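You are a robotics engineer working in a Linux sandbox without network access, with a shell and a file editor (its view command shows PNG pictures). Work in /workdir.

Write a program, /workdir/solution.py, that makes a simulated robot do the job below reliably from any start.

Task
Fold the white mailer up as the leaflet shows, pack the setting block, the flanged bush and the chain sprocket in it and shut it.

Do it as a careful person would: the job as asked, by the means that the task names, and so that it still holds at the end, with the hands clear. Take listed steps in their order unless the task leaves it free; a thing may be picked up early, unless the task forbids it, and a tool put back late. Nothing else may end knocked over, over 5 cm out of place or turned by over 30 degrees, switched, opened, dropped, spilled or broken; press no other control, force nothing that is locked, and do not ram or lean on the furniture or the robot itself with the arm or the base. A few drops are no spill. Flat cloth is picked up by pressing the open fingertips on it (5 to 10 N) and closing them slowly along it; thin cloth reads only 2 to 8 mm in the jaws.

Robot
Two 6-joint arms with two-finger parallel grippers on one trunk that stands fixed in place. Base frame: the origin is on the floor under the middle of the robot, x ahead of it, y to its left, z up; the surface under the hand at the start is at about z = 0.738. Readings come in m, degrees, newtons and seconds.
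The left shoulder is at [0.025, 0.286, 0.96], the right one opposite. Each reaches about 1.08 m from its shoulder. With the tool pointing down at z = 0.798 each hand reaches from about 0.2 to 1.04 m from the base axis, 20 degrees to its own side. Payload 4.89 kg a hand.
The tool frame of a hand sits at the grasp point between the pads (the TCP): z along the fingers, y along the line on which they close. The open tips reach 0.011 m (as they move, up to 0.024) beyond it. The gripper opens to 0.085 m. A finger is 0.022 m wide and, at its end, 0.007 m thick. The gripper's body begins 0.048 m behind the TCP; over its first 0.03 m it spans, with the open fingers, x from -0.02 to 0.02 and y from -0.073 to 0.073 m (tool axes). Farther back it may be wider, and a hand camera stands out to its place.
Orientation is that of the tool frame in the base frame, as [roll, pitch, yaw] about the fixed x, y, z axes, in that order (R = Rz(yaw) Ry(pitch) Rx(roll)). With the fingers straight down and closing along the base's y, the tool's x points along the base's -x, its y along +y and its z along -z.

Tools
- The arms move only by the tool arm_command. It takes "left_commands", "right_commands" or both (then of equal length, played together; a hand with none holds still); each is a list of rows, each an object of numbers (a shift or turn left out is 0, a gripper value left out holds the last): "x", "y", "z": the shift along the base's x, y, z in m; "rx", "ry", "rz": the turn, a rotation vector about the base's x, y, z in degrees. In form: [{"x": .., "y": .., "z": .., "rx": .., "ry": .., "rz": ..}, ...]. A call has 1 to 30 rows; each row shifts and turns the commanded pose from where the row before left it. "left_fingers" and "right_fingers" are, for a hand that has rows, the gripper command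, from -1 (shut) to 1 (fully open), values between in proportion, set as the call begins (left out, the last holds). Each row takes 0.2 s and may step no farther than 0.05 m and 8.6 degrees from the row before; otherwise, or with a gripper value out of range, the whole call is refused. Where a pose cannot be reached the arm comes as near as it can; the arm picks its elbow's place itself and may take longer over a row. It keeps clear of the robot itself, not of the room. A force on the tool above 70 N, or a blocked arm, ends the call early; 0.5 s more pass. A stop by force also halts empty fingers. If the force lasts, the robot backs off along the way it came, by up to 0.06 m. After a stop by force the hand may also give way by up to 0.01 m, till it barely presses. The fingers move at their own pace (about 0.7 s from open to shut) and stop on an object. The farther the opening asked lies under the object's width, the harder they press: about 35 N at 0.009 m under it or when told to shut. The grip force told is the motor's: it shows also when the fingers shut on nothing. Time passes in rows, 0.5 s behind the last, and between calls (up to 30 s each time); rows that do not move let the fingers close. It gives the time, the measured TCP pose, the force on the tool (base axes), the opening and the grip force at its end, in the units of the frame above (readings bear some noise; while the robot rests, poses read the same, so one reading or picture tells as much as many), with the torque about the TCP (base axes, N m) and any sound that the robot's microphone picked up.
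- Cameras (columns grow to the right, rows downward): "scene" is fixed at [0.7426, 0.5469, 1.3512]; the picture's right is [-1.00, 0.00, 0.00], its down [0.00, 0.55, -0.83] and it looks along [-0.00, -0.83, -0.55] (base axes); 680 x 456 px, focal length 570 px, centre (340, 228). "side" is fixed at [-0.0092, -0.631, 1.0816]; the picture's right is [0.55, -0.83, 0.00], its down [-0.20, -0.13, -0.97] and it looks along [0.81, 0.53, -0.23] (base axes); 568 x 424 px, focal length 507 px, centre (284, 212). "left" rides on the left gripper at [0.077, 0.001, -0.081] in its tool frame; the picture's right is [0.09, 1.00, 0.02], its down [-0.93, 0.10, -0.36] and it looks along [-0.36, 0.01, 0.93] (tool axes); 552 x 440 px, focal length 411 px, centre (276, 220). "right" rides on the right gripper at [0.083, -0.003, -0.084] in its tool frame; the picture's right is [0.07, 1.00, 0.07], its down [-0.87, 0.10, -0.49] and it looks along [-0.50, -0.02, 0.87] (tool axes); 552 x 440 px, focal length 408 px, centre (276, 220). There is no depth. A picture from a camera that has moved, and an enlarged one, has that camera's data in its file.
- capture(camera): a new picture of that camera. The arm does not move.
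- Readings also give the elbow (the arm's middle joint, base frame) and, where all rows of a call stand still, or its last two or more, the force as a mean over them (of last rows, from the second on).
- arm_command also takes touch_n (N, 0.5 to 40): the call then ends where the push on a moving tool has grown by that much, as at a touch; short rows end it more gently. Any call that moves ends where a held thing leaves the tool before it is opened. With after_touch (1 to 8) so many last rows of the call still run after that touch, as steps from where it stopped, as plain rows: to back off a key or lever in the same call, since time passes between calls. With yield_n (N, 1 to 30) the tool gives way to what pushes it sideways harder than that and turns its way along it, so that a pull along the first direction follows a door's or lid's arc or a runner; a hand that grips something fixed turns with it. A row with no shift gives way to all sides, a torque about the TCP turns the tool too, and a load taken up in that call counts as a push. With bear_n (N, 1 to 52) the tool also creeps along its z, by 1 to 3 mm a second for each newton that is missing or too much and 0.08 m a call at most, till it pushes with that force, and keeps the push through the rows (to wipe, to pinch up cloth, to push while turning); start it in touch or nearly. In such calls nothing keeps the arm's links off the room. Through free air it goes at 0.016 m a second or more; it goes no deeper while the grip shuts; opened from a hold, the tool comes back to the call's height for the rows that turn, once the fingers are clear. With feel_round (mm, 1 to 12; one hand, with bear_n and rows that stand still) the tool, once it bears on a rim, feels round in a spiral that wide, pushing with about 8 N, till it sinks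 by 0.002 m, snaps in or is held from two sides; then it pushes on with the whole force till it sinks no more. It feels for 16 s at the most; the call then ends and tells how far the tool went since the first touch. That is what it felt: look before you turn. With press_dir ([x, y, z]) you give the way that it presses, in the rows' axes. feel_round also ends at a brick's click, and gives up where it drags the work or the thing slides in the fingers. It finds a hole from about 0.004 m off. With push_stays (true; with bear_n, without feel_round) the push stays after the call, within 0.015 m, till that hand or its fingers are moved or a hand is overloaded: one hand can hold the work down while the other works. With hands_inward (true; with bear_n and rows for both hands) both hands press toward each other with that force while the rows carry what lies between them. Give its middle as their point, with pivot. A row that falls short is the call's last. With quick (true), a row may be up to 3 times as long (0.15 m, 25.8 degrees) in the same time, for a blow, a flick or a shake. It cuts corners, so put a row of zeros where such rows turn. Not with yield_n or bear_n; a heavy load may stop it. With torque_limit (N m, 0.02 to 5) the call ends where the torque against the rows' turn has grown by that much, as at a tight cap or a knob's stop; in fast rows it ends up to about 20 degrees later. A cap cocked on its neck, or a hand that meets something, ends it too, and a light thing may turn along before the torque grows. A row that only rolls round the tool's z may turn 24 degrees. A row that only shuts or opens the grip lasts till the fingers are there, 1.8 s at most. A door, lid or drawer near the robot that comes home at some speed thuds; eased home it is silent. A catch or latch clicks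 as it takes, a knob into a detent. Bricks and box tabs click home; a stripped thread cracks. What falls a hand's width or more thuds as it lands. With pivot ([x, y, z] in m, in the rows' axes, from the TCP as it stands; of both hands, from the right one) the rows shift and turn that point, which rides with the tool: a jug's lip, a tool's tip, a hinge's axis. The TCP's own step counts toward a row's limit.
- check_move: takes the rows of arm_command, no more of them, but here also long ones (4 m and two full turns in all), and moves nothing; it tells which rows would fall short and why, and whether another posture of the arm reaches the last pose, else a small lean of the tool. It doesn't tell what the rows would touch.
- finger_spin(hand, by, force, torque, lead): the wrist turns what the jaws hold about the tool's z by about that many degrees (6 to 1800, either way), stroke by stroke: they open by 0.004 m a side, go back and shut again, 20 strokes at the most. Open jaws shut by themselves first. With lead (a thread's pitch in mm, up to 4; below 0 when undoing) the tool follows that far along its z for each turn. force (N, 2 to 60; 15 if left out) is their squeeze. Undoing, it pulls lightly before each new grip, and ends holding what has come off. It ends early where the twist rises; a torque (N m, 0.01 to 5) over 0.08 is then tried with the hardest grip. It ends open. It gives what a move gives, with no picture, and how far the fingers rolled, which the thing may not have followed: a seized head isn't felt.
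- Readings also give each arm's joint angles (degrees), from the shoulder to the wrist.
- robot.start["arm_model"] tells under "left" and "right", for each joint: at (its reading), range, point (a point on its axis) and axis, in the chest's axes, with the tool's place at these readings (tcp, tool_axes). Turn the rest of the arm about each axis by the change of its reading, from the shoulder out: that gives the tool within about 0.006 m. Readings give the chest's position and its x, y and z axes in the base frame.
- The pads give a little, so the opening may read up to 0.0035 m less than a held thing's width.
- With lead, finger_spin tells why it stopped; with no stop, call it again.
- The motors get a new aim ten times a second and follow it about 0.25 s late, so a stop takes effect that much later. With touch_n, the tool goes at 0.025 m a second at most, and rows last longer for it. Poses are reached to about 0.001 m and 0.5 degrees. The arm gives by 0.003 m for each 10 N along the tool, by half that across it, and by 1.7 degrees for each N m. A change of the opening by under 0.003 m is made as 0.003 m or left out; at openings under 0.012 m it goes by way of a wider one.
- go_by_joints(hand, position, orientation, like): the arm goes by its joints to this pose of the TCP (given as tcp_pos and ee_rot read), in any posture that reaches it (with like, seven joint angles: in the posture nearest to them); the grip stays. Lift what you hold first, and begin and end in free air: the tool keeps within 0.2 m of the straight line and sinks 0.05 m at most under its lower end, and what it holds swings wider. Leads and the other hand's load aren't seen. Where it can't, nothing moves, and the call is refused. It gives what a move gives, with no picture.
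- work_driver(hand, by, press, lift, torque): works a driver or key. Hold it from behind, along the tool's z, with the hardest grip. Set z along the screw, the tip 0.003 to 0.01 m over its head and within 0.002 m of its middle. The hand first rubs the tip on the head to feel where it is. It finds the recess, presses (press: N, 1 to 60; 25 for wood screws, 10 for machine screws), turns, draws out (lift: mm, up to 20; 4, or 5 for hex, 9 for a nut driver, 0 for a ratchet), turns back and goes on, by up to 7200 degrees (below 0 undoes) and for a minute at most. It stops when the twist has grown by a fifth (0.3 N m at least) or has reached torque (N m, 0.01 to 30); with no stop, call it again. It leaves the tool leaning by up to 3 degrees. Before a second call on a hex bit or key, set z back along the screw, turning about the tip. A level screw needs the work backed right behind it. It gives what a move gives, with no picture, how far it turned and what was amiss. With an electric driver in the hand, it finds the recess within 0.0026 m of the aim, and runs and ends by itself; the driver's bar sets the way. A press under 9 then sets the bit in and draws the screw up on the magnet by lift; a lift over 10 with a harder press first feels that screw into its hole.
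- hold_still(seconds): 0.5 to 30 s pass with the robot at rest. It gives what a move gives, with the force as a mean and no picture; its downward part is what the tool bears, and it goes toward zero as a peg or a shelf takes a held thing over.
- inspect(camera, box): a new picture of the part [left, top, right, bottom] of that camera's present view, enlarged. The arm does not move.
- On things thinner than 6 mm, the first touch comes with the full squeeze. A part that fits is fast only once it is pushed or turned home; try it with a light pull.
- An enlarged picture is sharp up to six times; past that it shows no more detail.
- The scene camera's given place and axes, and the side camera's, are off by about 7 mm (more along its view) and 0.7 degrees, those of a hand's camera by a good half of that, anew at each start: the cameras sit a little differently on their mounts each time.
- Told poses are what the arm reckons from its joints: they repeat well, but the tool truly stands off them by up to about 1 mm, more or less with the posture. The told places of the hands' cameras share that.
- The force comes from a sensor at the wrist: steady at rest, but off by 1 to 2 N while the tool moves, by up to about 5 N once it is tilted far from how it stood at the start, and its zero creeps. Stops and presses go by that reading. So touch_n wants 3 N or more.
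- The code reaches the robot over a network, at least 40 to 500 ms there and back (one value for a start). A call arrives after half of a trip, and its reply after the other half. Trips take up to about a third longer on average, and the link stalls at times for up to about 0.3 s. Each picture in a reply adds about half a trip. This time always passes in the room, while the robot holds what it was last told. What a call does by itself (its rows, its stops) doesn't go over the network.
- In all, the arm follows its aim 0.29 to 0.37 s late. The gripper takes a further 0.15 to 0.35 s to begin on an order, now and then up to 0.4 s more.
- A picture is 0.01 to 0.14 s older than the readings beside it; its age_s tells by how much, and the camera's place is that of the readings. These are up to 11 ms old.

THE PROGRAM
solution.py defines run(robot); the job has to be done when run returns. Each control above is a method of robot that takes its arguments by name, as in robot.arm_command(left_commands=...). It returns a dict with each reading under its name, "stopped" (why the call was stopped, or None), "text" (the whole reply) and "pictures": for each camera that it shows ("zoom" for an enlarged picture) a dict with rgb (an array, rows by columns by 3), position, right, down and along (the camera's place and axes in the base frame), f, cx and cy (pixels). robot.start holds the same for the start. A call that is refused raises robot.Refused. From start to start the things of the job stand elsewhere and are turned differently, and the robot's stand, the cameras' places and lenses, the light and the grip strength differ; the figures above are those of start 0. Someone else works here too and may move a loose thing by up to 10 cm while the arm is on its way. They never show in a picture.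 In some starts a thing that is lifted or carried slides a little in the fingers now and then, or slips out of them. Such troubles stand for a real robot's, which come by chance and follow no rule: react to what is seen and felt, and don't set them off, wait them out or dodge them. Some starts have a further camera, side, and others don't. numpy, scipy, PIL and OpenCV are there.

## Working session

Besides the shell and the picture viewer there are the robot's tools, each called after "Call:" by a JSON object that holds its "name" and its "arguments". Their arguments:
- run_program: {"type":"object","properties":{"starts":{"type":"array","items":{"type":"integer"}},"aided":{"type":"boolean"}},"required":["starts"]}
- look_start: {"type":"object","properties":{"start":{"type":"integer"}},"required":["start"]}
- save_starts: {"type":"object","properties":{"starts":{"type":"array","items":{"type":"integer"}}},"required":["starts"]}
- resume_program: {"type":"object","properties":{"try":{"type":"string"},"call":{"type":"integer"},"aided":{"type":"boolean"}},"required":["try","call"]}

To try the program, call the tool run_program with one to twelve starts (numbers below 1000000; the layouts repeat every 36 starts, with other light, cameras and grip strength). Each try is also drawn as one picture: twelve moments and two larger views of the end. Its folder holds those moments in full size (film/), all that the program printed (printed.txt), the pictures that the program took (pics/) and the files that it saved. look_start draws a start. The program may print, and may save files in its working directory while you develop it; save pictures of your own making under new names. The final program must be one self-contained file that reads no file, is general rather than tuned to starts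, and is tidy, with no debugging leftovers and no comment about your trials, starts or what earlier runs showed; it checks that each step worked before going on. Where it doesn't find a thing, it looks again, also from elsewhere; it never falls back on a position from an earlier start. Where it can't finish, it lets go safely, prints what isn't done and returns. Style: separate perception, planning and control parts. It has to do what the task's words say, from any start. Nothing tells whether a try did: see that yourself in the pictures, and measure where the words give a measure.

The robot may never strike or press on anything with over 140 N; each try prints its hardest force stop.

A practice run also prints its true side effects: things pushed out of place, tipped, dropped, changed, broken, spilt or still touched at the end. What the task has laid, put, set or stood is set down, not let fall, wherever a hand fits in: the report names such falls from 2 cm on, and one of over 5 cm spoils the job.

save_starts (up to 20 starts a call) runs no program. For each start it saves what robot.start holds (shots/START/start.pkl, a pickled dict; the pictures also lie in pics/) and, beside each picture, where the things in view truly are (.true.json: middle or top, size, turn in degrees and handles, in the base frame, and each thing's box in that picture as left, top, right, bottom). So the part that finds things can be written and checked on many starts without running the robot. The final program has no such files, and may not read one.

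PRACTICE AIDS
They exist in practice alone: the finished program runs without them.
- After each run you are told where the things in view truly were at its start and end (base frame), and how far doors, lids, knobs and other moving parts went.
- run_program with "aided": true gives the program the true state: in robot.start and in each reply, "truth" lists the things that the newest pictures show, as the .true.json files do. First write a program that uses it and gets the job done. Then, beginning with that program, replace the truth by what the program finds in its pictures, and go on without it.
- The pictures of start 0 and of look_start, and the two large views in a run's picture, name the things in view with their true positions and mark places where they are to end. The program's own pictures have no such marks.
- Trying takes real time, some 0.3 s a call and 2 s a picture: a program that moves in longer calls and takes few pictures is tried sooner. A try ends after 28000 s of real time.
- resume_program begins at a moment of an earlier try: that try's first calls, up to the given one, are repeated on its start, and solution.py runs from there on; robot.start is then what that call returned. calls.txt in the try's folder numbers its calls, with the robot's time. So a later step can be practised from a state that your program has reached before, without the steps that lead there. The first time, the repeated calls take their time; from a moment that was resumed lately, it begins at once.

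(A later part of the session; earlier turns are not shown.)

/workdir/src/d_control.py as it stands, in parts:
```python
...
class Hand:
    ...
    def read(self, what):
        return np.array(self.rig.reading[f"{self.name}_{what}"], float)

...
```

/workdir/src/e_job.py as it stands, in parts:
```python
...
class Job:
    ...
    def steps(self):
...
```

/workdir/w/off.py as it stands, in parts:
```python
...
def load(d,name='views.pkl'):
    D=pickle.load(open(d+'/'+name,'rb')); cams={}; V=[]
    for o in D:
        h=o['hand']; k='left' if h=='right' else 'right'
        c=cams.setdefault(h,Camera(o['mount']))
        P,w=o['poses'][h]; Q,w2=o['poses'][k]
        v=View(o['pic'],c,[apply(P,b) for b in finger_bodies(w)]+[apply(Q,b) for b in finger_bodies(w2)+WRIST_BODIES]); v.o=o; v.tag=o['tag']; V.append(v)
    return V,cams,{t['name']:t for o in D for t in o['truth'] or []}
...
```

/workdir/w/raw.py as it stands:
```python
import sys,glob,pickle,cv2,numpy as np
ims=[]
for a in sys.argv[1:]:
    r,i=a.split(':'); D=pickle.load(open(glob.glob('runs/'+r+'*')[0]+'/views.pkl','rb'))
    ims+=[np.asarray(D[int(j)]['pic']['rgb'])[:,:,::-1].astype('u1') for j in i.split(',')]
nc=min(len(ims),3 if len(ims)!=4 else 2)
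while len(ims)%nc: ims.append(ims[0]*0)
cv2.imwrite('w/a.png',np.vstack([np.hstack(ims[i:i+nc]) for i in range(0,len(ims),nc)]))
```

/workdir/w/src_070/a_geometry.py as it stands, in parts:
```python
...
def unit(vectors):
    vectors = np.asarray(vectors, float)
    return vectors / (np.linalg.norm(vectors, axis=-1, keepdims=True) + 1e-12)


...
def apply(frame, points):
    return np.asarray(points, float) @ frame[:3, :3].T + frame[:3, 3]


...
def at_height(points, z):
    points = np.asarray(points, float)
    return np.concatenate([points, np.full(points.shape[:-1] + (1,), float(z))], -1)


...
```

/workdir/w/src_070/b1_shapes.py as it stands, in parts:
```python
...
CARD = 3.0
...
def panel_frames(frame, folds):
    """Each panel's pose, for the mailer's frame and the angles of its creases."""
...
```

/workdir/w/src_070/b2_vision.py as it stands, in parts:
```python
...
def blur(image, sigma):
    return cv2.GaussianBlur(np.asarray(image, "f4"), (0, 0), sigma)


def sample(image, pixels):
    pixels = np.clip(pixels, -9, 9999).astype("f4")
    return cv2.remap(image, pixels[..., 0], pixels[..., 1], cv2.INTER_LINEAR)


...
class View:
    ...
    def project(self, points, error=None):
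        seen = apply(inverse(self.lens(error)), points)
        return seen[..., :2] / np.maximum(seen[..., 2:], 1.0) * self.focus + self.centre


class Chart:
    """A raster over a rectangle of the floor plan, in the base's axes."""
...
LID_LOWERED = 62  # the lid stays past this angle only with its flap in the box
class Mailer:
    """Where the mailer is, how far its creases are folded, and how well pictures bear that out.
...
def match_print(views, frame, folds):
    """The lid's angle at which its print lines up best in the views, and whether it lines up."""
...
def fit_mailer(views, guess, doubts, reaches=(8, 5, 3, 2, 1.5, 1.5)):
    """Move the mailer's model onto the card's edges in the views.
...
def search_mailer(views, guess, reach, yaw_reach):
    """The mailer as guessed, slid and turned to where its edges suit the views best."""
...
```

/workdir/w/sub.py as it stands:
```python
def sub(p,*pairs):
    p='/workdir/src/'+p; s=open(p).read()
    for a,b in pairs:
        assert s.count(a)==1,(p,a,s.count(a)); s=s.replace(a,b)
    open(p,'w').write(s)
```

```bash
cd /workdir; cat src/b2_vision.py; cat w/ov.py; grep SEE runs/072_start445/log.txt | cut -c1-200
```

```text
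# ======================================================================================
# Perception
# ======================================================================================

def told_pose(picture):
    axes = np.stack([picture["right"], picture["down"], picture["along"]], 1)
    return pose(Rotation.from_matrix(axes).as_matrix(), np.array(picture["position"]) * 1000)


def blur(image, sigma):
    return cv2.GaussianBlur(np.asarray(image, "f4"), (0, 0), sigma)


def sample(image, pixels):
    pixels = np.clip(pixels, -9, 9999).astype("f4")
    return cv2.remap(image, pixels[..., 0], pixels[..., 1], cv2.INTER_LINEAR)


class Camera:
    """A hand camera. Its `error` is a shift, a turn, and the pixels by which white card glares."""

    def __init__(self, mount):
        self.mount, self.error = mount, np.zeros(7)
        self.wood = self.floor = None  # their shades, as this camera shows them


class View:
    """A picture with the place it was taken from; `bodies` hide what lies behind them."""

    def __init__(self, picture, camera, bodies):
        self.camera, self.told = camera, told_pose(picture)
        self.focus, self.centre = picture["f"], np.array([picture["cx"], picture["cy"]]) - 0.5
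        self.rgb = np.asarray(picture["rgb"], "f4")
        self.whiteness = blur(self.rgb @ (-0.5, 0.5, 0.5), 0.7)  # about nil for wood in any light
        self.shades = np.log(blur(self.rgb, 0.7) + 10)
        hidden = np.zeros(self.rgb.shape[:2], "u1")
        for body in bodies:
            ahead = body[apply(inverse(self.lens()), body)[:, 2] > 8]
            if len(ahead) > 2:
                cv2.fillConvexPoly(hidden, cv2.convexHull(self.project(ahead).astype("i4")), 1)
        self.clear = 1 - cv2.dilate(hidden, np.ones((31, 31), "u1")).astype("f4")

    def lens(self, error=None):
        error = self.camera.error if error is None else error
        return self.told @ pose(rotation(error[3:6]), error[:3])

    @property
    def eye(self):
        return self.lens()[:3, 3]

    def pixel_size(self, point):
        return np.linalg.norm(point - self.told[:3, 3]) / self.focus

    def project(self, points, error=None):
        seen = apply(inverse(self.lens(error)), points)
        return seen[..., :2] / np.maximum(seen[..., 2:], 1.0) * self.focus + self.centre


class Chart:
    """A raster over a rectangle of the floor plan, in the base's axes."""

    def __init__(self, low, high, cell):
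        self.low, self.cell = np.array(low, float), cell
        self.places = np.stack(np.meshgrid(np.arange(low[0], high[0], cell),
                                           np.arange(low[1], high[1], cell)), -1)
        self.shape = self.places.shape[:2]

    def pixels(self, points):
        return (np.asarray(points)[..., :2] - self.low) / self.cell

    def fill(self, outline):
        corners_16th = np.round(self.pixels(outline) * 16).astype("i4")
        return cv2.fillPoly(np.zeros(self.shape, "u1"), [corners_16th], 1, shift=4)

    def mosaic(self, views, z, feature):
        """The mean over the views of feature(view, shades, seen) on the plane at height z."""
        total, weight = 0.0, 0.0
        for view in views:
            pixels = view.project(at_height(self.places, z))
            seen = (sample(view.clear, pixels) > 0.99).astype("f4")
            values = np.atleast_3d(feature(view, sample(view.shades, pixels), seen))
            seen = cv2.erode(seen, np.ones((5, 5), "u1"))[..., None]
            total, weight = total + values * seen, weight + seen
        return (total / np.maximum(weight, 1)).astype("f4"), weight[..., 0] > 0


class Region:
    """An area on a chart. Called with points, it tells how deep in it they lie."""

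    def __init__(self, chart, mask):
        inside, outside = (cv2.distanceTransform(part.astype("u1"), cv2.DIST_L2, 5)
                           for part in (mask > 0, mask == 0))
        self.chart, self.depth = chart, chart.cell * (inside - outside)

    def __call__(self, points):
        pixels = self.chart.pixels(points)
        found = sample(self.depth + 999, pixels[(None,) * (3 - pixels.ndim)]) - 999
        return found.reshape(pixels.shape[:-1])


def contrast(image, seen, sigma):
    return image - blur(image * seen, sigma) / np.maximum(blur(seen, sigma), 1e-3)


def correlate(image, kernel):
    return cv2.filter2D(image, -1, kernel.astype("f4"), borderType=cv2.BORDER_CONSTANT)


def peak(chart, score):
    row, column = np.unravel_index(np.argmax(score), score.shape)
    return (float(score[row, column]), *chart.places[row, column])


# ---- the mailer ----------------------------------------------------------------------

EDGE_TOLERANCE = 2.5
LID_LOWERED = 62  # the lid stays past this angle only with its flap in the box


class Mailer:
    """Where the mailer is, how far its creases are folded, and how well pictures bear that out.

    `misfits` tells, in tolerances, how far each point of its edges is from an edge in a picture.
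    """

    def __init__(self, frame, folds=(), misfits=()):
        self.frame, self.folds = frame, dict(folds)
        self.agreement = np.sum(np.less(misfits, 1)) / max(len(misfits), 40)
        self.evidence = np.sum(1 - 2 * np.minimum(misfits, 1))


def find_blank(views, z):
    """The rough frame of the flat blank: its outline is matched at every place and turn."""
    chart, patch = Chart((300, -900), (1300, 900), 4.0), Chart((-280, -280), (281, 281), 4.0)
    image, _ = chart.mosaic(views, z + CARD, lambda view, shades, seen: np.clip(
        contrast(shades[..., 2], seen, 3), -0.3, 0.3))
    found = []
    for yaw in range(0, 360, 3):
        shape = patch.fill(apply(turn(Z, yaw), at_height(BLANK, 0)))
        found.append((*peak(chart, correlate(image, blur(shape, 1) - blur(shape, 3))), yaw))
    _, x, y, yaw = max(found)
    return level(x, y, z, yaw)


def panel_edges(name, eye, fold):
    """The panel's cut edges, and its crease where that bounds it to the eye.

    Each comes as points, their outward ways and their tangents, in the panel's frame.
    """
    panel = PANELS[name]
    outward = at_height(panel.outward, 0)
    along = np.cross(Z, outward)
    points = at_height(panel.rim, CARD if eye[2] > CARD / 2 else 0)
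    keep = CUT_EDGES[name] & (np.abs(unit(eye - points)[:, 2]) > 0.25)
    crease = at_height(panel.rim, CARD / 2)
    normals = unit(np.cross(along, eye - crease))
    normals *= np.sign(np.sum(normals * outward, 1, keepdims=True))
    c, s = cos_sin(fold)
    bounding = (~CUT_EDGES[name] & (np.sum(normals * (c * outward + s * Z), 1) < -0.1) & (fold > 30)
                & (np.linalg.norm(np.cross(crease - panel.hinge, panel.axis), axis=1) < 1.2))
    crease += outward * np.sum((panel.hinge - crease) * outward, 1, keepdims=True)
    points[bounding], outward[bounding] = (crease + normals * CARD / 2)[bounding], normals[bounding]
    return np.stack([points, outward, along])[:, keep | bounding], bounding[keep | bounding]


class Edges:
    """Where card ends in a view of the mailer.

    An edge with other card behind it (`on_card`) is also where that card ends, the other way round.
    """

    def __init__(self, view, frame, folds):
        frames, self.of_panel, on_card = panel_frames(frame, folds), {}, []
        eyes = {name: apply(inverse(frames[name]), view.eye) for name in PANELS}
        for name, panel in PANELS.items():
            edges, on_crease = panel_edges(name, eyes[name], folds.get(name, 0.0))
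            hidden, backed_up = np.zeros((2, len(on_crease)), bool)
            for other in PANELS.keys() - {name}:
                start, eye = apply(inverse(frames[other]) @ frames[name], edges[0]), eyes[other]
                share = (CARD / 2 - start[:, 2]) / (eye[2] - start[:, 2] + 1e-9)
                depth = within(PANELS[other].outline, start + share[:, None] * (eye - start))
                depth[on_crease & (other == panel.parent)] = -np.inf
                hidden |= (depth > -3) & (share > 0) & (share < 1)
                backed_up |= (depth > 0) & (share < 0)
            twofold = backed_up & ~hidden
            points, outward, along = edges[:, twofold]
            thick = (np.sum(outward * (eyes[name] - points), 1) > 0) & ~on_crease[twofold]
            points[thick, 2] = CARD - points[thick, 2]
            self.of_panel[name] = np.hstack([edges[:, ~hidden], [points, -outward, along]])
            on_card += [backed_up[~hidden], np.ones(len(points), bool)]
        self.on_card = np.concatenate(on_card)

    def points(self, frames, out=0.0, ahead=0.0):
        return np.vstack([apply(frames[name], points + out * outward + ahead * along)
                          for name, (points, outward, along) in self.of_panel.items()])


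def edge_offsets(view, pixels, normals, on_card, reach):
    """How far along each normal the card ends, whether that counts, and whether it is distinct.

    The card is whiter than what lies behind it; against other card an edge need not show.
    """
    offsets = np.arange(-np.ceil(reach) - 1.5, np.ceil(reach) + 1.6, 0.5)
    line = pixels[:, None] + offsets[None, :, None] * normals[:, None]
    across = normals[:, None, ::-1] * (1.2, -1.2)
    profile = sum(sample(view.whiteness, line + k * across) for k in (-1, 0, 1)) / 3
    fall, offsets = profile[:, :-4] - profile[:, 4:], offsets[2:-2]
    best = 1 + np.argmax((fall * np.exp(-0.5 * (offsets / reach) ** 2))[:, 1:-1], 1)
    rows = np.arange(len(best))
    before, top, after = (fall[rows, best + k] for k in (-1, 0, 1))
    fine = np.clip(0.5 * (after - before) / np.maximum(2 * top - before - after, 1e-3), -1, 1)
    distinct = top > 2 + np.where(on_card, 0.07, 0.12) * profile[rows, best]
    counts = (sample(view.clear, line).min(1) > 0.99) & (distinct | ~on_card)
    return offsets[best] + 0.5 * fine, counts, distinct


def match_print(views, frame, folds):
    """The lid's angle at which its print lines up best in the views, and whether it lines up."""
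    face = at_height(Chart((-60, 110), (60, 190), 0.7).places, CARD / 2)

    def likeness(angle):
        points = apply(panel_frames(frame, {**folds, "lid": angle})["lid"], face)
        prints = [sample(view.shades[..., 1], view.project(points)) for view in views]
        return np.linalg.norm(sum(unit((blur(p, 1.5) - blur(p, 6)).ravel()) for p in prints))

    best = max(steps(55, 100, 0.5), key=likeness)
    return best, likeness(best) > 0.85 * len(views)


def fit_mailer(views, guess, doubts, reaches=(8, 5, 3, 2, 1.5, 1.5)):
    """Move the mailer's model onto the card's edges in the views.

    `doubts` names what may change and by about how much: "x", "y", "z", "yaw", "size" (percent),
    a crease, or (camera, k) for the k-th entry of a camera's error. A lowered lid shows few edges,
    so it is judged by its print, which weighs half as much as all the edges.
    """
    keys, spread = list(doubts), np.array(list(doubts.values()), float)

    def unpack(values):
        change = dict(zip(keys, values))
        x, y, z, yaw, size = (change.get(key, 0.0) for key in ("x", "y", "z", "yaw", "size"))
        frame = guess.frame @ level(x, y, z, yaw) @ pose(np.eye(3) * (1 + size / 100), (0, 0, 0))
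        folds = {name: guess.folds.get(name, 0.0) + change.get(name, 0.0) for name in PANELS}
        errors = {view.camera: view.camera.error + [change.get((view.camera, k), 0.0)
                                                    for k in range(7)] for view in views}
        return frame, folds, errors

    def draw(values, rims, out=0.0, ahead=0.0):
        frame, folds, errors = unpack(values)
        frames = panel_frames(frame, folds)
        drawn = []
        for view, edges in zip(views, rims):
            error = errors[view.camera]
            grown = out + error[6] * view.pixel_size(frame[:3, 3])
            drawn.append(view.project(edges.points(frames, grown, ahead), error))
        return drawn

    def measure(values, reach):
        frame, folds, _ = unpack(values)
        rims = [Edges(view, frame, folds) for view in views]
        drawn = draw(values, rims), draw(values, rims, ahead=1), draw(values, rims, out=1)
        found = []
        for view, edges, here, ahead, out in zip(views, rims, *drawn):
            normals = unit((ahead - here)[:, ::-1] * (1, -1))
            normals *= np.sign(np.sum(normals * (out - here), 1, keepdims=True))
            span = max(2.0, reach / view.pixel_size(frame[:3, 3]))
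            found.append([here, normals, np.full(len(here), span),
                          *edge_offsets(view, here, normals, edges.on_card, span)])
        return (rims, *map(np.concatenate, zip(*found)))

    values = np.zeros(len(keys))
    for reach in reaches:
        rims, pixels, normals, span, offsets, seen, distinct = measure(values, reach)
        jacobian = np.stack([np.sum((np.vstack(draw(values + nudge, rims)) - pixels) * normals, 1)
                             for nudge in np.eye(len(keys)) * 0.01], 1) / 0.01
        change = np.zeros(len(keys))
        for tolerance in (1.0, 0.6, 0.4, 0.25, 0.2, 0.2):
            misfit = offsets - jacobian @ change
            weight = 0.3 * (seen & distinct) / (1 + (misfit / (tolerance * span)) ** 2) ** 1.5
            change = np.linalg.solve((jacobian.T * weight) @ jacobian + np.diag(spread ** -2),
                                     (jacobian.T * weight) @ offsets - values / spread ** 2)
        values = values + change
    *_, span, offsets, seen, distinct = measure(values, EDGE_TOLERANCE)
    frame, folds, errors = unpack(values)
    for camera, error in errors.items():
        camera.error = error
    misfits = np.where(distinct, np.abs(offsets) / span, 1)[seen]
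    if folds["lid"] > LID_LOWERED:
        folds["lid"], lined_up = match_print(views, frame, folds)
        misfits = np.append(misfits, np.full(len(misfits) // 2, not lined_up))
    return Mailer(frame, folds, misfits)


def search_mailer(views, guess, reach, yaw_reach):
    """The mailer as guessed, slid and turned to where its edges suit the views best."""
    frames = panel_frames(guess.frame, guess.folds)
    turns = [turn(Z, yaw, guess.frame[:3, 3]) for yaw in steps(-yaw_reach, yaw_reach, 2)]
    offsets = corners(steps(-reach, reach, 3), steps(-reach, reach, 3), [0])
    scores = np.zeros((len(turns), len(offsets)))
    for view in views:
        edges = Edges(view, guess.frame, guess.folds)
        points, beyond = (edges.points(frames, out)[~edges.on_card][::2] for out in (0, 1))
        sigma = 2.5 / view.pixel_size(guess.frame[:3, 3])
        image = blur(np.log(np.maximum(view.whiteness, 0) + 10), sigma)
        slopes = np.stack(np.gradient(image)[::-1], 2) * sigma
        slopes *= view.clear[..., None] / (np.linalg.norm(slopes, axis=2, keepdims=True) + 0.1)
        for score, turned in zip(scores, turns):
            rim = apply(turned, points)
            normals = unit(view.project(apply(turned, beyond)) - view.project(rim))
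            pixels = view.project(rim + offsets[:, None])
            score -= np.sum(sample(slopes.astype("f4"), pixels) * normals, (1, 2))
    best_turn, best_offset = np.unravel_index(np.argmax(scores), scores.shape)
    return Mailer(shift(*offsets[best_offset]) @ turns[best_turn] @ guess.frame, guess.folds)


exec(open('/workdir/w/off.py').read())
d=glob.glob('runs/'+sys.argv[1]+'*')[0]; V,cams,T=load(d); ims=[]
for a in sys.argv[2:]:
    v=V[int(a)]; v.camera.error=v.o['error']; f=v.o.get('fit') or v.o.get('guess')
    ims.append(overlay(v,Mailer(*f[:2]),1.5) if f else cv2.resize(v.rgb[:,:,::-1].astype('u1'),None,fx=1.5,fy=1.5))
sheet(ims,min(2,len(ims)))
SEE #9 call 24 agr 0.96 [793.3 177.6 740.9] -95.5
SEE #9 call 28 agr 0.96 [793.3 177.6 740.8] -95.5
SEE #13 call 38 agr 1.00 [793.1 177.2 740.8] -95.5
SEE #14 call 47 agr 1.00 [727.5  44.5 740.8] -93.2
SEE #15 call 55 agr 1.00 [714.2  17.7 740.8] -92.9
SEE #16 call 66 agr 1.00 [719.1 -16.5 740.8] -51.2
SEE #17 call 77 agr 1.00 [728.6 -29.5 740.8] -27.6
SEE #18 call 88 agr 1.00 [673.    0.1 740.8] -2.7
SEE #19 call 99 agr 1.00 [663.1   0.3 740.8] 1.2
SEE #27 call 122 agr 0.98 [662.8   1.  740.9] 1.3
SEE #29 call 126 agr 0.94 [663.4   1.1 740.9] 1.3 front=-0 back=0
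SEE #31 call 145 agr 0.96 [663.2   1.4 740.9] 1.4 front=82 back=0
SEE #33 call 163 agr 0.94 [668.7   3.1 740.9] 2.3 front=78 back=80
SEE #35 call 173 agr 0.94 [632.6   4.2 740.8] -86.1 front=81 back=75
SEE #37 call 180 agr 0.97 [632.9   3.1 740.8] -85.9 front=81 back=75
SEE #39 call 198 agr 0.99 [633.3   2.8 740.8] -86.1 front=79 back=75 lfear=95 lbear=96
SEE #41 call 208 agr 0.93 [633.9   4.5 740.8] -86.3 front=80 back=75
SEE #43 call 226 agr 0.96 [634.2   4.4 740.8] -86.0 front=83 back=77 rfear=94 rbear=98
SEE #45 call 237 agr 0.98 [634.2   2.4 740.8] -86.1 front=82 back=77
SEE #47 call 248 agr 0.97 [637.4   3.3 740.8] -86.0 front=88 back=86
SEE #49 call 275 agr 0.98 [637.6   3.5 740.8] -86.4 front=87 back=87
SEE #51 call 290 agr 0.87 [638.4   5.3 740.8] -86.7 front=87 back=88
SEE #53 call 316 agr 0.98 [637.7   5.4 740.8] -86.7 front=87 back=88
SEE #55 call 330 agr 0.95 [702.5   9.8 740.8] -87.0 front=88 back=90 lid=-2
SEE #60 call 355 agr 0.96 [701.8   9.3 740.8] -86.8 front=89 back=90 lid=-1
SEE #65 call 379 agr 0.96 [701.9   8.6 740.8] -86.6 front=88 back=90 lid=-1
SEE #71 call 406 agr 0.92 [701.8   9.4 740.8] -87.0 lid=0 flap=-1 lwing=2 rwing=1
SEE #74 call 422 agr 0.89 [702.5   9.4 740.8] -86.6 lid=1 flap=46 lwing=2 rwing=1
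SEE #77 call 439 agr 0.90 [705.2   9.6 740.8] -86.7 lid=2 flap=45 lwing=92 rwing=1
SEE #80 call 456 agr 0.90 [708.8  10.  740.8] -86.9 lid=1 flap=43 lwing=92 rwing=93
```

```bash
cd /workdir; cat w/t9.py; echo ------; cat w/t10.py; for d in runs/072_*; do echo $d $(grep SEE $d/log.txt | awk '{print $6}' | tail -24 | tr '\n' ' '); done
```

```text
# offline refit, summary per stage
exec(open('/workdir/w/off.py').read())
z=open('src/z_debug.py').read(); exec(z[z.index('_short='):z.index('class _P')])
import os
from multiprocessing import Pool
cv2.setNumThreads(1)
def one(d):
    V,cams,T=load(d); G={}; out=[]
    for i,v in enumerate(V):
        if 'guess' in v.o and v.o['guess'][2]: G.setdefault(id(v.o['guess']),[]).append(v); v.i=i
    for vs in G.values():
        vs=vs[:2]; v=vs[0]; v.camera.error=v.o['error']; F,folds,creases,cases=v.o['guess']
        R=sorted([fit_mailer(vs,search_mailer(vs,Mailer(F,{**folds,**c}),9,4),{"x": 8, "y": 8, "yaw": 4,**{n:8 for n in creases}}) for c in cases],key=lambda m:-m.evidence); m=R[0]
        T={t['name']:t for v in vs for t in v.o['truth'] or []}; e={}
        if 'white mailer' in T:
            E=[apply(m.frame,(0,0,1.5))-np.array(T['white mailer']['centre'])*1000]+[apply(m.frame,PANELS[k].hinge)-np.array(T[_tname(k)]['pivot'])*1000 for k in ('front','back',('outer',1),('outer',-1)) if _tname(k) in T]
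            e['x'],e['y'],_=m.frame[:3,:3].T@np.mean(E,0); e['yaw']=wrap(yaw_of(m.frame)-T['white mailer']['yaw'])
        for k in creases:
            if _tname(k) in T: n=k if isinstance(k,str) else k[0][-4:]; x=m.folds[k]-T[_tname(k)]['now']; e[n]=max(e.get(n,0),x,key=abs)
        bad=[]
        for dx,dy in ((22,0),(-45,0),(0,22),(0,-40))[:4*('BAD' in os.environ)]:
            b=fit_mailer(vs,search_mailer(vs,Mailer(m.frame@shift(dx,dy,0),m.folds),9,4),{"x": 8, "y": 8, "yaw": 4,**{n:8 for n in creases}})
            if np.linalg.norm((b.frame-m.frame)[:3,3])>3: bad.append(b.agreement)
        out.append((v.tag[0],d[5:]+':%d'%v.i,m.agreement,e,max(bad,default=0),min([m.evidence-r.evidence for r in R[1:] if max(abs(r.folds[k]-m.folds[k]) for k in PANELS)>20],default=999)))
    return out
if __name__=='__main__':
    with Pool(2) as p: R=sum(p.map(one,[d for pat in sys.argv[1:] for d in sorted(glob.glob('runs/'+pat+'*'))],1),[])
    for st in dict.fromkeys(r[0] for r in R):
        Q=[r for r in R if r[0]==st]; w=min(Q,key=lambda r:r[2])
        print(f"{st:15s} n{len(Q)} agr {np.mean([r[2] for r in Q]):.2f} min {w[2]:.2f} {w[1]} bad {max(r[4] for r in Q):.2f} margin {min(r[5] for r in Q):.0f}",*[f"{k} {np.sqrt(np.mean(np.square(x))):.1f}/{max(x,key=abs):.1f}" for k in dict.fromkeys(k for r in Q for k in r[3]) for x in [[r[3][k] for r in Q if k in r[3]]]])
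------
exec(open('/workdir/w/off.py').read())
from multiprocessing import Pool
cv2.setNumThreads(1)
def like(views,mailer):
    face = at_height(Chart((-60, 110), (60, 190), 0.7).places, CARD / 2)
    def likeness(angle):
        points = apply(panel_frames(mailer.frame, {**mailer.folds, "lid": angle})["lid"], face)
        prints = [sample(view.shades[..., 1], view.project(points)) for view in views]
        return np.linalg.norm(sum(unit((blur(p, 1.5) - blur(p, 6)).ravel()) for p in prints))/len(views)
    return max((likeness(a),a) for a in steps(55,100,0.5))
def one(d):
    V,cams,T=load(d); G={}; out=[]
    for i,v in enumerate(V):
        if 'guess' in v.o and v.tag[0] in('shut','fold_lid_edges'): G.setdefault(id(v.o['guess']),[]).append(v); v.i=i
    for vs in list(G.values())[3:6]:
        vs=vs[:3]; v=vs[0]; v.camera.error=v.o['error']; F,folds,creases,cases=v.o['guess']
        R=[fit_mailer(vs,search_mailer(vs,Mailer(F,{**folds,**c}),9,4),{"x": 8, "y": 8, "yaw": 4,**{n:8 for n in creases}}) for c in cases]
        out.append(v.tag[0][:4]+' '+' '.join(f"{m.folds['lid']:.0f}:{m.evidence:.0f}" for m in R)+' L%.2f@%.0f'%like(vs,R[0])+' %.2f@%.0f'%like(vs,R[-1]))
    return d[5:]+' | '+' | '.join(out)
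if __name__=='__main__':
    with Pool(2) as p:
        for r in p.imap(one,[d for pat in sys.argv[1:] for d in sorted(glob.glob('runs/'+pat+'*'))]): print(r,flush=True)
runs/072_start414 0.99 0.99 0.98 0.94 0.94 0.97 0.98 0.94 0.96 0.97 0.97 0.96 0.90 0.97 0.96 0.97 0.96 0.93 0.90 0.89 0.91 0.92 0.93 0.93
runs/072_start420 0.99 1.00 0.99 0.95 0.95 0.95 0.98 0.95 0.97 0.97 0.97 0.97 0.95 0.90 0.97 0.95 0.95 0.94 0.93 0.92 0.92 0.92 0.94 0.93
runs/072_start436 1.00 0.99 0.94 0.92 0.96 0.97 0.90 0.92 0.89 0.97 0.98 0.97 0.88 0.97 0.96 0.97 0.98 0.96 0.90 0.90 0.91 0.91 0.89 0.91
runs/072_start437 0.99 1.00 0.99 0.94 0.95 0.96 0.98 0.97 0.97 0.83 0.95 0.97 0.97 0.89 0.95 0.97 0.92 0.90 0.89 0.86 0.87 0.87 0.92 0.92
runs/072_start439 1.00 0.99 0.94 0.95 0.97 0.98 0.93 0.93 0.90 0.97 0.97 0.96 0.90 0.98 0.95 0.98 0.98 0.95 0.93 0.94 0.94 0.93 0.94 0.93
runs/072_start440 0.99 1.00 0.98 0.95 0.95 0.96 0.98 0.93 0.96 0.97 0.97 0.97 0.73 0.75 0.99 0.96 0.96 0.95 0.94 0.95 0.93 0.95 0.97 0.94
runs/072_start442 1.00 1.00 1.00 0.98 0.94 0.93 0.95 0.98 0.92 0.93 0.98 0.96 0.97 0.90 0.96 0.95 0.95 0.95 0.92 0.93 0.95 0.94 0.92 0.92
runs/072_start443 1.00 0.99 0.99 0.97 0.93 0.94 0.97 0.98 0.94 0.96 0.98 0.96 0.96 0.87 0.97 0.93 0.97 0.97 0.92 0.89 0.90 0.90 0.92 0.90
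runs/072_start445 1.00 1.00 1.00 0.98 0.94 0.96 0.94 0.94 0.97 0.99 0.93 0.96 0.98 0.97 0.98 0.87 0.98 0.95 0.96 0.96 0.92 0.89 0.90 0.90
runs/072_start446 1.00 1.00 0.99 0.99 0.95 0.95 0.96 0.97 0.96 0.97 0.97 0.97 0.94 0.91 0.98 0.97 0.98 0.96 0.93 0.93 0.94 0.93 0.94 0.93
runs/072_start448 1.00 0.99 0.96 0.98 0.94 0.95 0.94 0.96 0.96 0.97 0.97 0.97 0.98 0.87 0.97 0.94 0.96 0.93 0.89 0.89 0.88 0.88 0.92 0.92
runs/072_start449 1.00 0.99 1.00 0.97 0.95 0.96 0.93 0.91 0.95 0.97 0.96 0.93 0.88 0.82 0.94 0.98 0.94 0.96 0.91 0.90 0.89 0.90 0.92 0.91
```

```bash
cd /workdir; cat w/off.py; python w/raw.py 072_start445:81,82,83,84,85,86; python w/t10.py 072_
```

```text
import glob,pickle,sys,time
src=''.join(open(f).read() for f in sorted(glob.glob('/workdir/src/[abc]*.py')) if 'b0' not in f)
exec(compile(src,'src','exec'))
np.set_printoptions(precision=2,suppress=True,linewidth=170)
def load(d,name='views.pkl'):
    D=pickle.load(open(d+'/'+name,'rb')); cams={}; V=[]
    for o in D:
        h=o['hand']; k='left' if h=='right' else 'right'
        c=cams.setdefault(h,Camera(o['mount']))
        P,w=o['poses'][h]; Q,w2=o['poses'][k]
        v=View(o['pic'],c,[apply(P,b) for b in finger_bodies(w)]+[apply(Q,b) for b in finger_bodies(w2)+WRIST_BODIES]); v.o=o; v.tag=o['tag']; V.append(v)
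    return V,cams,{t['name']:t for o in D for t in o['truth'] or []}
def overlay(v,m,k=2):
    im=cv2.resize((v.rgb*(0.6+0.4*v.clear[...,None]))[:,:,::-1].astype('u1'),None,fx=k,fy=k,interpolation=cv2.INTER_CUBIC)
    fr=panel_frames(m.frame,m.folds)
    if 1:
        for u in v.project(Edges(v,m.frame,m.folds).points(fr)): cv2.circle(im,tuple(int(x) for x in np.clip(np.round((u+.5)*k-.5),-9,9999)),1,(0,0,255),-1)
    return im
def sheet(ims,nc,f='/workdir/w/a.png'):
    ims=list(ims)
    while len(ims)%nc: ims.append(ims[0]*0)
    cv2.imwrite(f,np.vstack([np.hstack(ims[i:i+nc]) for i in range(0,len(ims),nc)]))
072_start414 | fold 1:224 1:339 L0.64@68 0.64@68 | shut 2:27 38:-45 81:538 81:537 L0.98@81 0.98@81 | shut 92:549 39:-75 92:553 92:509 L0.98@92 0.98@92
072_start420 | fold 2:217 2:348 L0.61@69 0.61@69 | shut 4:-4 41:-14 82:568 82:568 L0.96@82 0.96@82 | shut 92:671 42:-2 92:671 92:602 L0.96@92 0.96@92
072_start436 | fold 1:207 1:301 L0.62@90 0.62@90 | shut -1:41 42:24 81:466 81:463 L0.97@81 0.97@81 | shut 92:461 42:4 92:460 92:502 L0.98@92 0.98@92
072_start437 | fold 1:201 1:289 L0.61@68 0.61@68 | shut -1:-56 40:-42 82:523 82:524 L0.95@82 0.95@82 | shut 92:615 40:-36 92:557 92:546 L0.97@92 0.97@92
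072_start439 | fold 1:211 1:326 L0.62@68 0.62@68 | shut -2:79 41:65 81:550 81:562 L0.98@82 0.98@81 | shut 92:563 41:27 92:547 92:536 L0.98@92 0.98@92
072_start440 | fold 1:274 1:425 L0.61@67 0.62@67 | shut 2:64 39:69 83:705 83:706 L0.97@83 0.97@83 | shut 92:692 39:79 92:690 92:745 L0.96@92 0.96@92
072_start442 | fold 1:270 1:382 L0.63@68 0.63@68 | shut 2:-3 42:-26 82:582 82:580 L0.97@82 0.96@82 | shut 92:597 43:-29 92:596 92:592 L0.97@92 0.97@92
072_start443 | fold -0:194 -0:322 L0.61@68 0.61@68 | shut 1:-37 40:-45 82:521 82:526 L0.97@82 0.97@82 | shut 92:611 41:-64 92:573 92:544 L0.96@92 0.96@92
072_start445 | fold 1:193 1:291 L0.62@91 0.62@91 | shut 3:35 41:22 82:-378 82:-376 L0.83@82 0.83@82
072_start446 | fold 0:221 0:327 L0.62@67 0.62@67 | shut 2:70 41:42 82:610 82:630 L0.93@82 0.93@82 | shut 92:715 41:79 92:708 92:676 L0.94@92 0.94@92
072_start448 | fold 2:244 2:340 L0.63@79 0.63@79 | shut 2:10 41:-5 82:537 82:544 L0.99@82 0.99@82 | shut 92:609 42:-85 92:547 92:548 L0.99@92 0.99@92
072_start449 | fold 1:243 1:293 L0.62@79 0.62@79 | shut 1:20 41:25 83:489 83:489 L0.96@83 0.96@83 | shut 94:549 41:-30 94:466 94:506 L0.95@94 0.95@94
```

View /workdir/w/a.png

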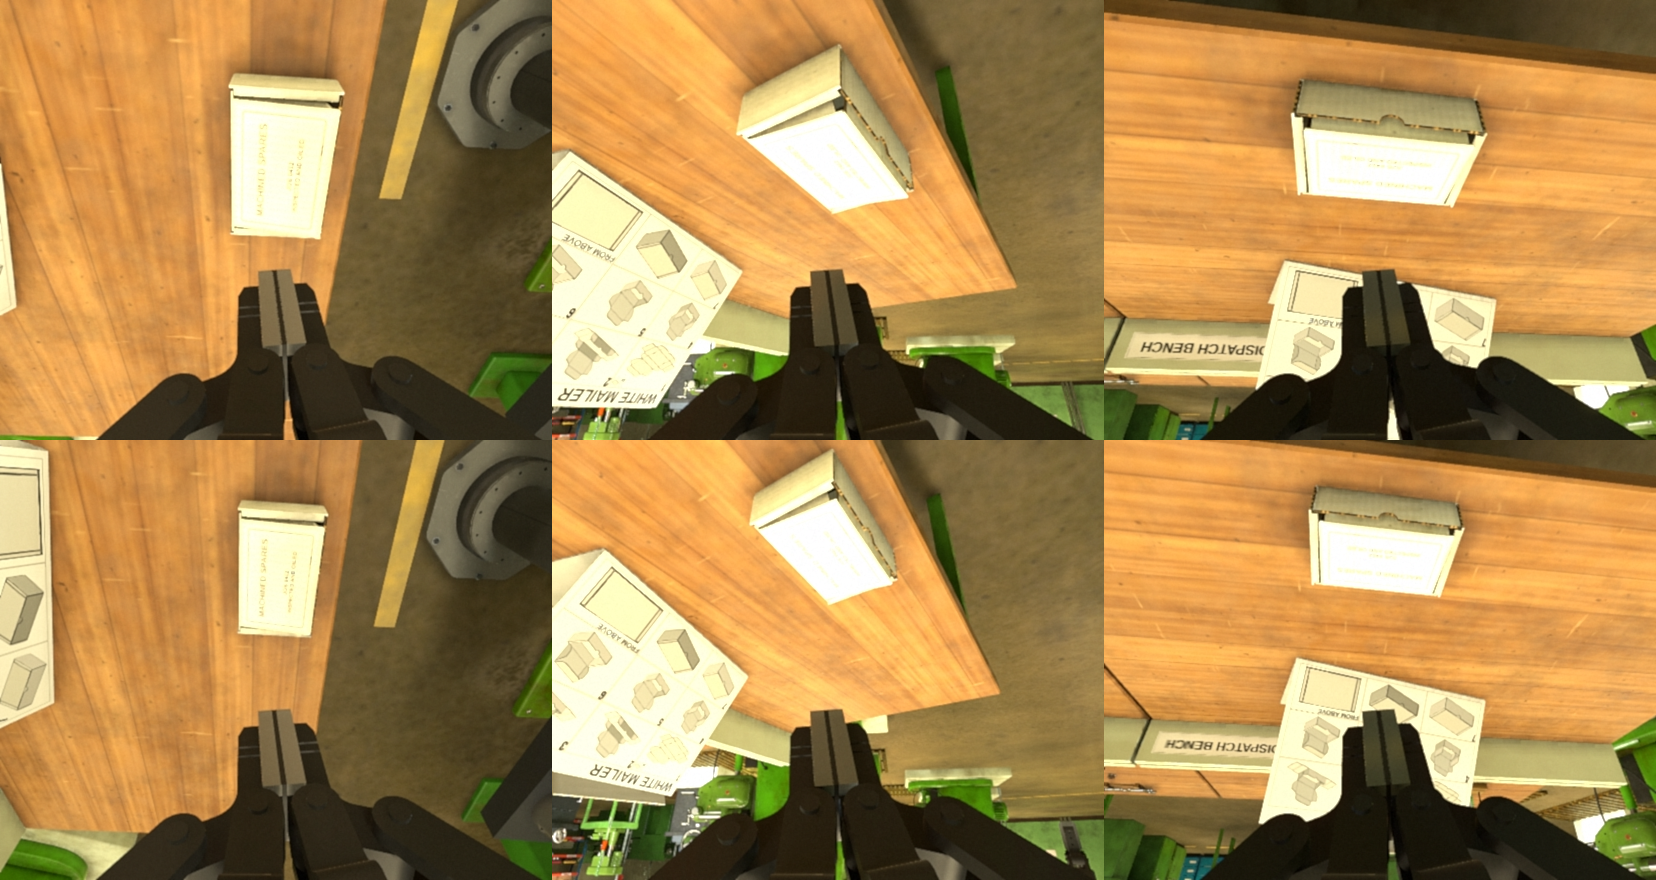

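```bash
cd /workdir; ls -d runs/0[5-7]*/views.pkl | wc -l; nproc; cat > w/t11.py <<'E'
exec(open('/workdir/w/off.py').read())
from multiprocessing import Pool
cv2.setNumThreads(1)
def like(views,mailer):
    face = at_height(Chart((-60, 110), (60, 190), 0.7).places, CARD / 2)
    def prints(angle):
        points = apply(panel_frames(mailer.frame, {**mailer.folds, "lid": angle})["lid"], face)
        P = [sample(view.shades, view.project(points)).mean(2) for view in views]
        return np.array([(blur(p, 1.5) - blur(p, 6)).ravel() for p in P])
    l,a=max((np.linalg.norm(unit(prints(a)).mean(0)),a) for a in steps(55,100,0.5))
    return 'L%.2f@%.0f rms%s'%(l,a,np.round(1000*prints(max(mailer.folds['lid'],80)).std(1)).astype(int))
def bright(v,g):
    v.rgb=np.clip(np.asarray(v.o['pic']['rgb'],'f4')*g,0,255); v.whiteness = blur(v.rgb @ (-0.5, 0.5, 0.5), 0.7); v.shades=np.log(blur(v.rgb,0.7)+10)
def one(d):
    V,cams,T=load(d); G={}; out=[]
    for i,v in enumerate(V):
        if 'guess' in v.o and v.tag[0] in('shut','fold_lid_edges'): G.setdefault(id(v.o['guess']),[]).append(v); v.i=i
    for g in (1,1.15,1.4):
      o=[]
      for vs in list(G.values())[3:6]:
        vs=vs[:3]; v=vs[0]; v.camera.error=v.o['error']; F,folds,creases,cases=v.o['guess']
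        for x in vs: bright(x,g)
        global LID_LOWERED; LID_LOWERED=999
        R=[fit_mailer(vs,search_mailer(vs,Mailer(F,{**folds,**c}),9,4),{"x": 8, "y": 8, "yaw": 4,**{n:8 for n in creases}}) for c in cases]
        o.append(' '.join(f"{m.folds['lid']:.0f}:{m.evidence:.0f}" for m in R[-2:])+f' a{R[-1].agreement:.2f} '+like(vs,R[-1]))
      out.append(f'{d[5:]} {g} '+' | '.join(o))
    return '\n'.join(out)
if __name__=='__main__':
    with Pool(2) as p:
        for r in p.imap(one,[d for pat in sys.argv[1:] for d in sorted(glob.glob('runs/'+pat+'*'))]): print(r,flush=True)
E
python w/t11.py 072_start44 072_start437
```

```text
78
2
072_start440 1 1:274 1:425 a0.94 L0.61@67 rms[170 117 103] | 84:255 84:255 a0.95 L0.97@83 rms[37 36 36] | 88:203 93:282 a0.91 L0.96@92 rms[37 37 38]
072_start440 1.15 1:275 1:423 a0.94 L0.61@67 rms[171 120 107] | 84:248 84:250 a0.95 L0.97@83 rms[38 37 36] | 88:200 93:278 a0.91 L0.96@92 rms[37 37 38]
072_start440 1.4 1:272 1:414 a0.94 L0.61@67 rms[161 126 112] | 84:231 85:231 a0.94 L0.97@83 rms[34 29 32] | 88:191 93:267 a0.91 L0.96@92 rms[34 27 35]
072_start442 1 1:270 1:382 a0.95 L0.63@68 rms[144 124 103] | 84:142 84:140 a0.87 L0.96@82 rms[35 33 33] | 89:115 89:115 a0.89 L0.97@92 rms[34 31 31]
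072_start442 1.15 1:271 1:379 a0.95 L0.62@68 rms[136 128 107] | 84:135 84:134 a0.87 L0.96@82 rms[35 31 34] | 89:113 89:112 a0.89 L0.97@92 rms[35 31 32]
072_start442 1.4 1:272 1:379 a0.95 L0.62@68 rms[123 132 111] | 84:127 84:130 a0.86 L0.97@82 rms[23 13 25] | 89:106 89:107 a0.88 L0.97@92 rms[25 16 21]
072_start443 1 -0:194 -0:322 a0.90 L0.61@68 rms[127 117  99] | 83:79 83:80 a0.88 L0.98@82 rms[30 23 17] | 92:72 93:77 a0.83 L0.98@92 rms[21 25 15]
072_start443 1.15 -0:193 -0:319 a0.90 L0.60@68 rms[116 120 101] | 83:79 84:71 a0.88 L0.98@82 rms[22 13 10] | 93:116 93:87 a0.83 L0.98@92 rms[12 14  8]
072_start443 1.4 -1:180 -1:306 a0.89 L0.60@64 rms[100 123 104] | 82:106 83:98 a0.87 L0.95@82 rms[10  4  2] | 93:162 93:125 a0.84 L0.95@92 rms[3 4 1]
072_start445 1 1:193 1:291 a0.90 L0.63@90 rms[111 109  93] | 83:24 83:26 a0.77 L0.97@82 rms[12  6  8]
072_start445 1.15 1:181 1:269 a0.90 L0.62@90 rms[101 110  95] | 83:35 83:36 a0.79 L0.93@82 rms[8 1 3]
072_start445 1.4 1:148 1:245 a0.87 L0.61@90 rms[ 87 109  96] | 83:36 83:36 a0.85 L0.63@83 rms[1 0 0]
072_start446 1 0:221 0:327 a0.93 L0.61@67 rms[145 138 112] | 84:163 84:179 a0.92 L0.94@82 rms[25 18 18] | 92:214 93:220 a0.89 L0.97@92 rms[21  9 18]
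072_start446 1.15 0:207 0:316 a0.92 L0.61@67 rms[144 141 115] | 83:173 84:171 a0.91 L0.92@82 rms[19 16  9] | 93:257 93:222 a0.89 L0.92@92 rms[12  3 11]
072_start446 1.4 0:196 0:293 a0.92 L0.60@67 rms[131 143 117] | 82:169 82:173 a0.92 L0.89@82 rms[7 4 3] | 93:260 93:222 a0.90 L0.89@92 rms[4 1 4]
072_start448 1 2:244 2:340 a0.88 L0.64@79 rms[126  86  89] | 83:120 83:126 a0.89 L0.99@82 rms[30 27 26] | 93:105 93:106 a0.86 L0.99@92 rms[30 29 29]
072_start448 1.15 2:237 2:335 a0.88 L0.64@79 rms[121  89  92] | 83:92 85:91 a0.88 L0.99@82 rms[24 19 19] | 92:66 94:72 a0.86 L0.99@92 rms[25 21 21]
072_start448 1.4 2:227 2:325 a0.88 L0.64@79 rms[105  92  96] | 83:121 84:114 a0.88 L0.99@82 rms[11  8  8] | 92:68 94:104 a0.86 L0.99@92 rms[12  9  9]
072_start449 1 1:243 1:293 a0.91 L0.62@80 rms[128  95  94] | 84:76 85:76 a0.88 L0.96@83 rms[26 21 22] | 90:-6 94:67 a0.86 L0.95@94 rms[27 23 24]
072_start449 1.15 1:237 1:286 a0.91 L0.62@80 rms[126  97  97] | 84:75 84:72 a0.87 L0.96@83 rms[14 11 13] | 90:-11 94:62 a0.86 L0.95@94 rms[22 14 22]
072_start449 1.4 1:234 1:282 a0.90 L0.62@79 rms[110 100 100] | 83:104 83:104 a0.89 L0.89@83 rms[2 1 2] | 94:109 94:110 a0.87 L0.89@93 rms[5 2 5]
072_start437 1 1:201 1:289 a0.87 L0.61@68 rms[121  89  98] | 84:63 84:62 a0.88 L0.96@82 rms[16 13 17] | 90:61 90:64 a0.89 L0.98@92 rms[24 18 19]
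072_start437 1.15 1:192 1:280 a0.87 L0.61@68 rms[112  90 100] | 84:73 84:71 a0.87 L0.93@82 rms[6 4 7] | 94:116 90:75 a0.89 L0.97@92 rms[15  6  9]
072_start437 1.4 1:182 1:261 a0.87 L0.60@88 rms[ 93  89 101] | 83:113 84:111 a0.86 L0.85@82 rms[1 0 1] | 94:149 94:149 a0.84 L0.90@92 rms[3 1 2]
```

```bash
cd /workdir; cat > w/e1.py <<'E'
exec(open('w/sub.py').read())
s=open('src/b2_vision.py').read()
old=s[s.index('def match_print'):s.index('def fit_mailer')]
sub('b2_vision.py',(old,'''def match_print(views, frame, folds):
    """The lid's angle at which its print lines up in the views, and whether they show the lid.

    Where glare leaves the lid blank, its angle stays as it is.
    """
    face = at_height(Chart((-60, 110), (60, 190), 0.7).places, CARD / 2)

    def prints(angle):
        points = apply(panel_frames(frame, {**folds, "lid": angle})["lid"], face)
        shades = [sample(view.shades, view.project(points)).mean(2) for view in views]
        return np.array([(blur(shade, 1.5) - blur(shade, 6)).ravel() for shade in shades])

    likeness, best = max((np.linalg.norm(unit(prints(angle)).mean(0)), angle)
                         for angle in steps(55, 100, 0.5))
    return (best, True) if likeness > 0.78 else (folds["lid"], prints(folds["lid"]).std() < 0.005)


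'''))
E
python w/e1.py; grep -n SEE runs/072_start440/log.txt | tail -14 | cut -c1-150;  grep -n SEE runs/072_start449/log.txt | tail -14 | head -5| cut -c1-150; grep -n SEE runs/072_start437/log.txt | tail -17 | head -5| cut -c1-150
```

```text
237:SEE #49 call 250 agr 0.97 [611.4   2.1 731.4] -79.9 front=88 back=84
249:SEE #51 call 263 agr 0.97 [610.4   2.3 731.4] -80.2 front=88 back=85
274:SEE #53 call 289 agr 0.73 [611.2   2.6 731.4] -80.2 front=87 back=85
288:SEE #55 call 304 agr 0.75 [606.9   2.6 731.4] -79.9 front=82 back=95
315:SEE #57 call 332 agr 0.99 [606.2   1.8 731.4] -80.5 front=88 back=91
330:SEE #59 call 347 agr 0.96 [668.8  12.1 731.4] -80.3 front=89 back=91 lid=0
354:SEE #64 call 372 agr 0.96 [669.3  14.7 731.4] -80.8 front=88 back=91 lid=0
379:SEE #69 call 398 agr 0.95 [668.8  12.5 731.4] -80.5 front=89 back=91 lid=0
405:SEE #75 call 425 agr 0.94 [669.2  13.6 731.4] -80.6 lid=1 flap=0 lwing=0 rwing=0
419:SEE #78 call 441 agr 0.95 [669.3  13.4 731.4] -80.5 lid=-1 flap=50 lwing=-1 rwing=-0
434:SEE #81 call 458 agr 0.93 [672.   13.8 731.4] -80.7 lid=0 flap=48 lwing=92 rwing=0
449:SEE #84 call 475 agr 0.95 [679.5  15.7 731.4] -80.6 lid=1 flap=46 lwing=92 rwing=90
463:SEE #87 call 490 agr 0.97 [680.1  15.9 731.4] -80.8 lid=83 flap=83 lwing=92 rwing=90
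473:SEE #90 call 502 agr 0.94 [680.3  15.9 731.4] -80.9 lid=92 flap=89 lwing=92 rwing=90
259:SEE #50 call 271 agr 0.96 [589.    0.1 737.7] -90.9 front=82 back=77
270:SEE #52 call 283 agr 0.93 [591.7  -0.3 737.7] -90.9 front=88 back=86
296:SEE #54 call 310 agr 0.88 [588.4   0.4 737.7] -91.0 front=87 back=90
310:SEE #56 call 325 agr 0.82 [589.7  -0.8 737.7] -91.6 front=86 back=90
332:SEE #58 call 348 agr 0.94 [589.7   0.4 737.7] -91.1 front=89 back=88
272:SEE #57 call 283 agr 0.97 [637.7  -5.1 731.3] -103.5 front=80 back=76
289:SEE #59 call 301 agr 0.97 [638.3  -5.3 731.3] -104.2 front=85 back=75 lfear=96 lbear=100
300:SEE #61 call 312 agr 0.83 [636.7  -3.5 731.3] -104.9 front=84 back=75
311:SEE #63 call 324 agr 0.95 [639.4  -4.8 731.3] -104.4 front=86 back=82
321:SEE #65 call 335 agr 0.97 [639.7  -4.9 731.3] -104.4 front=88 back=85
```

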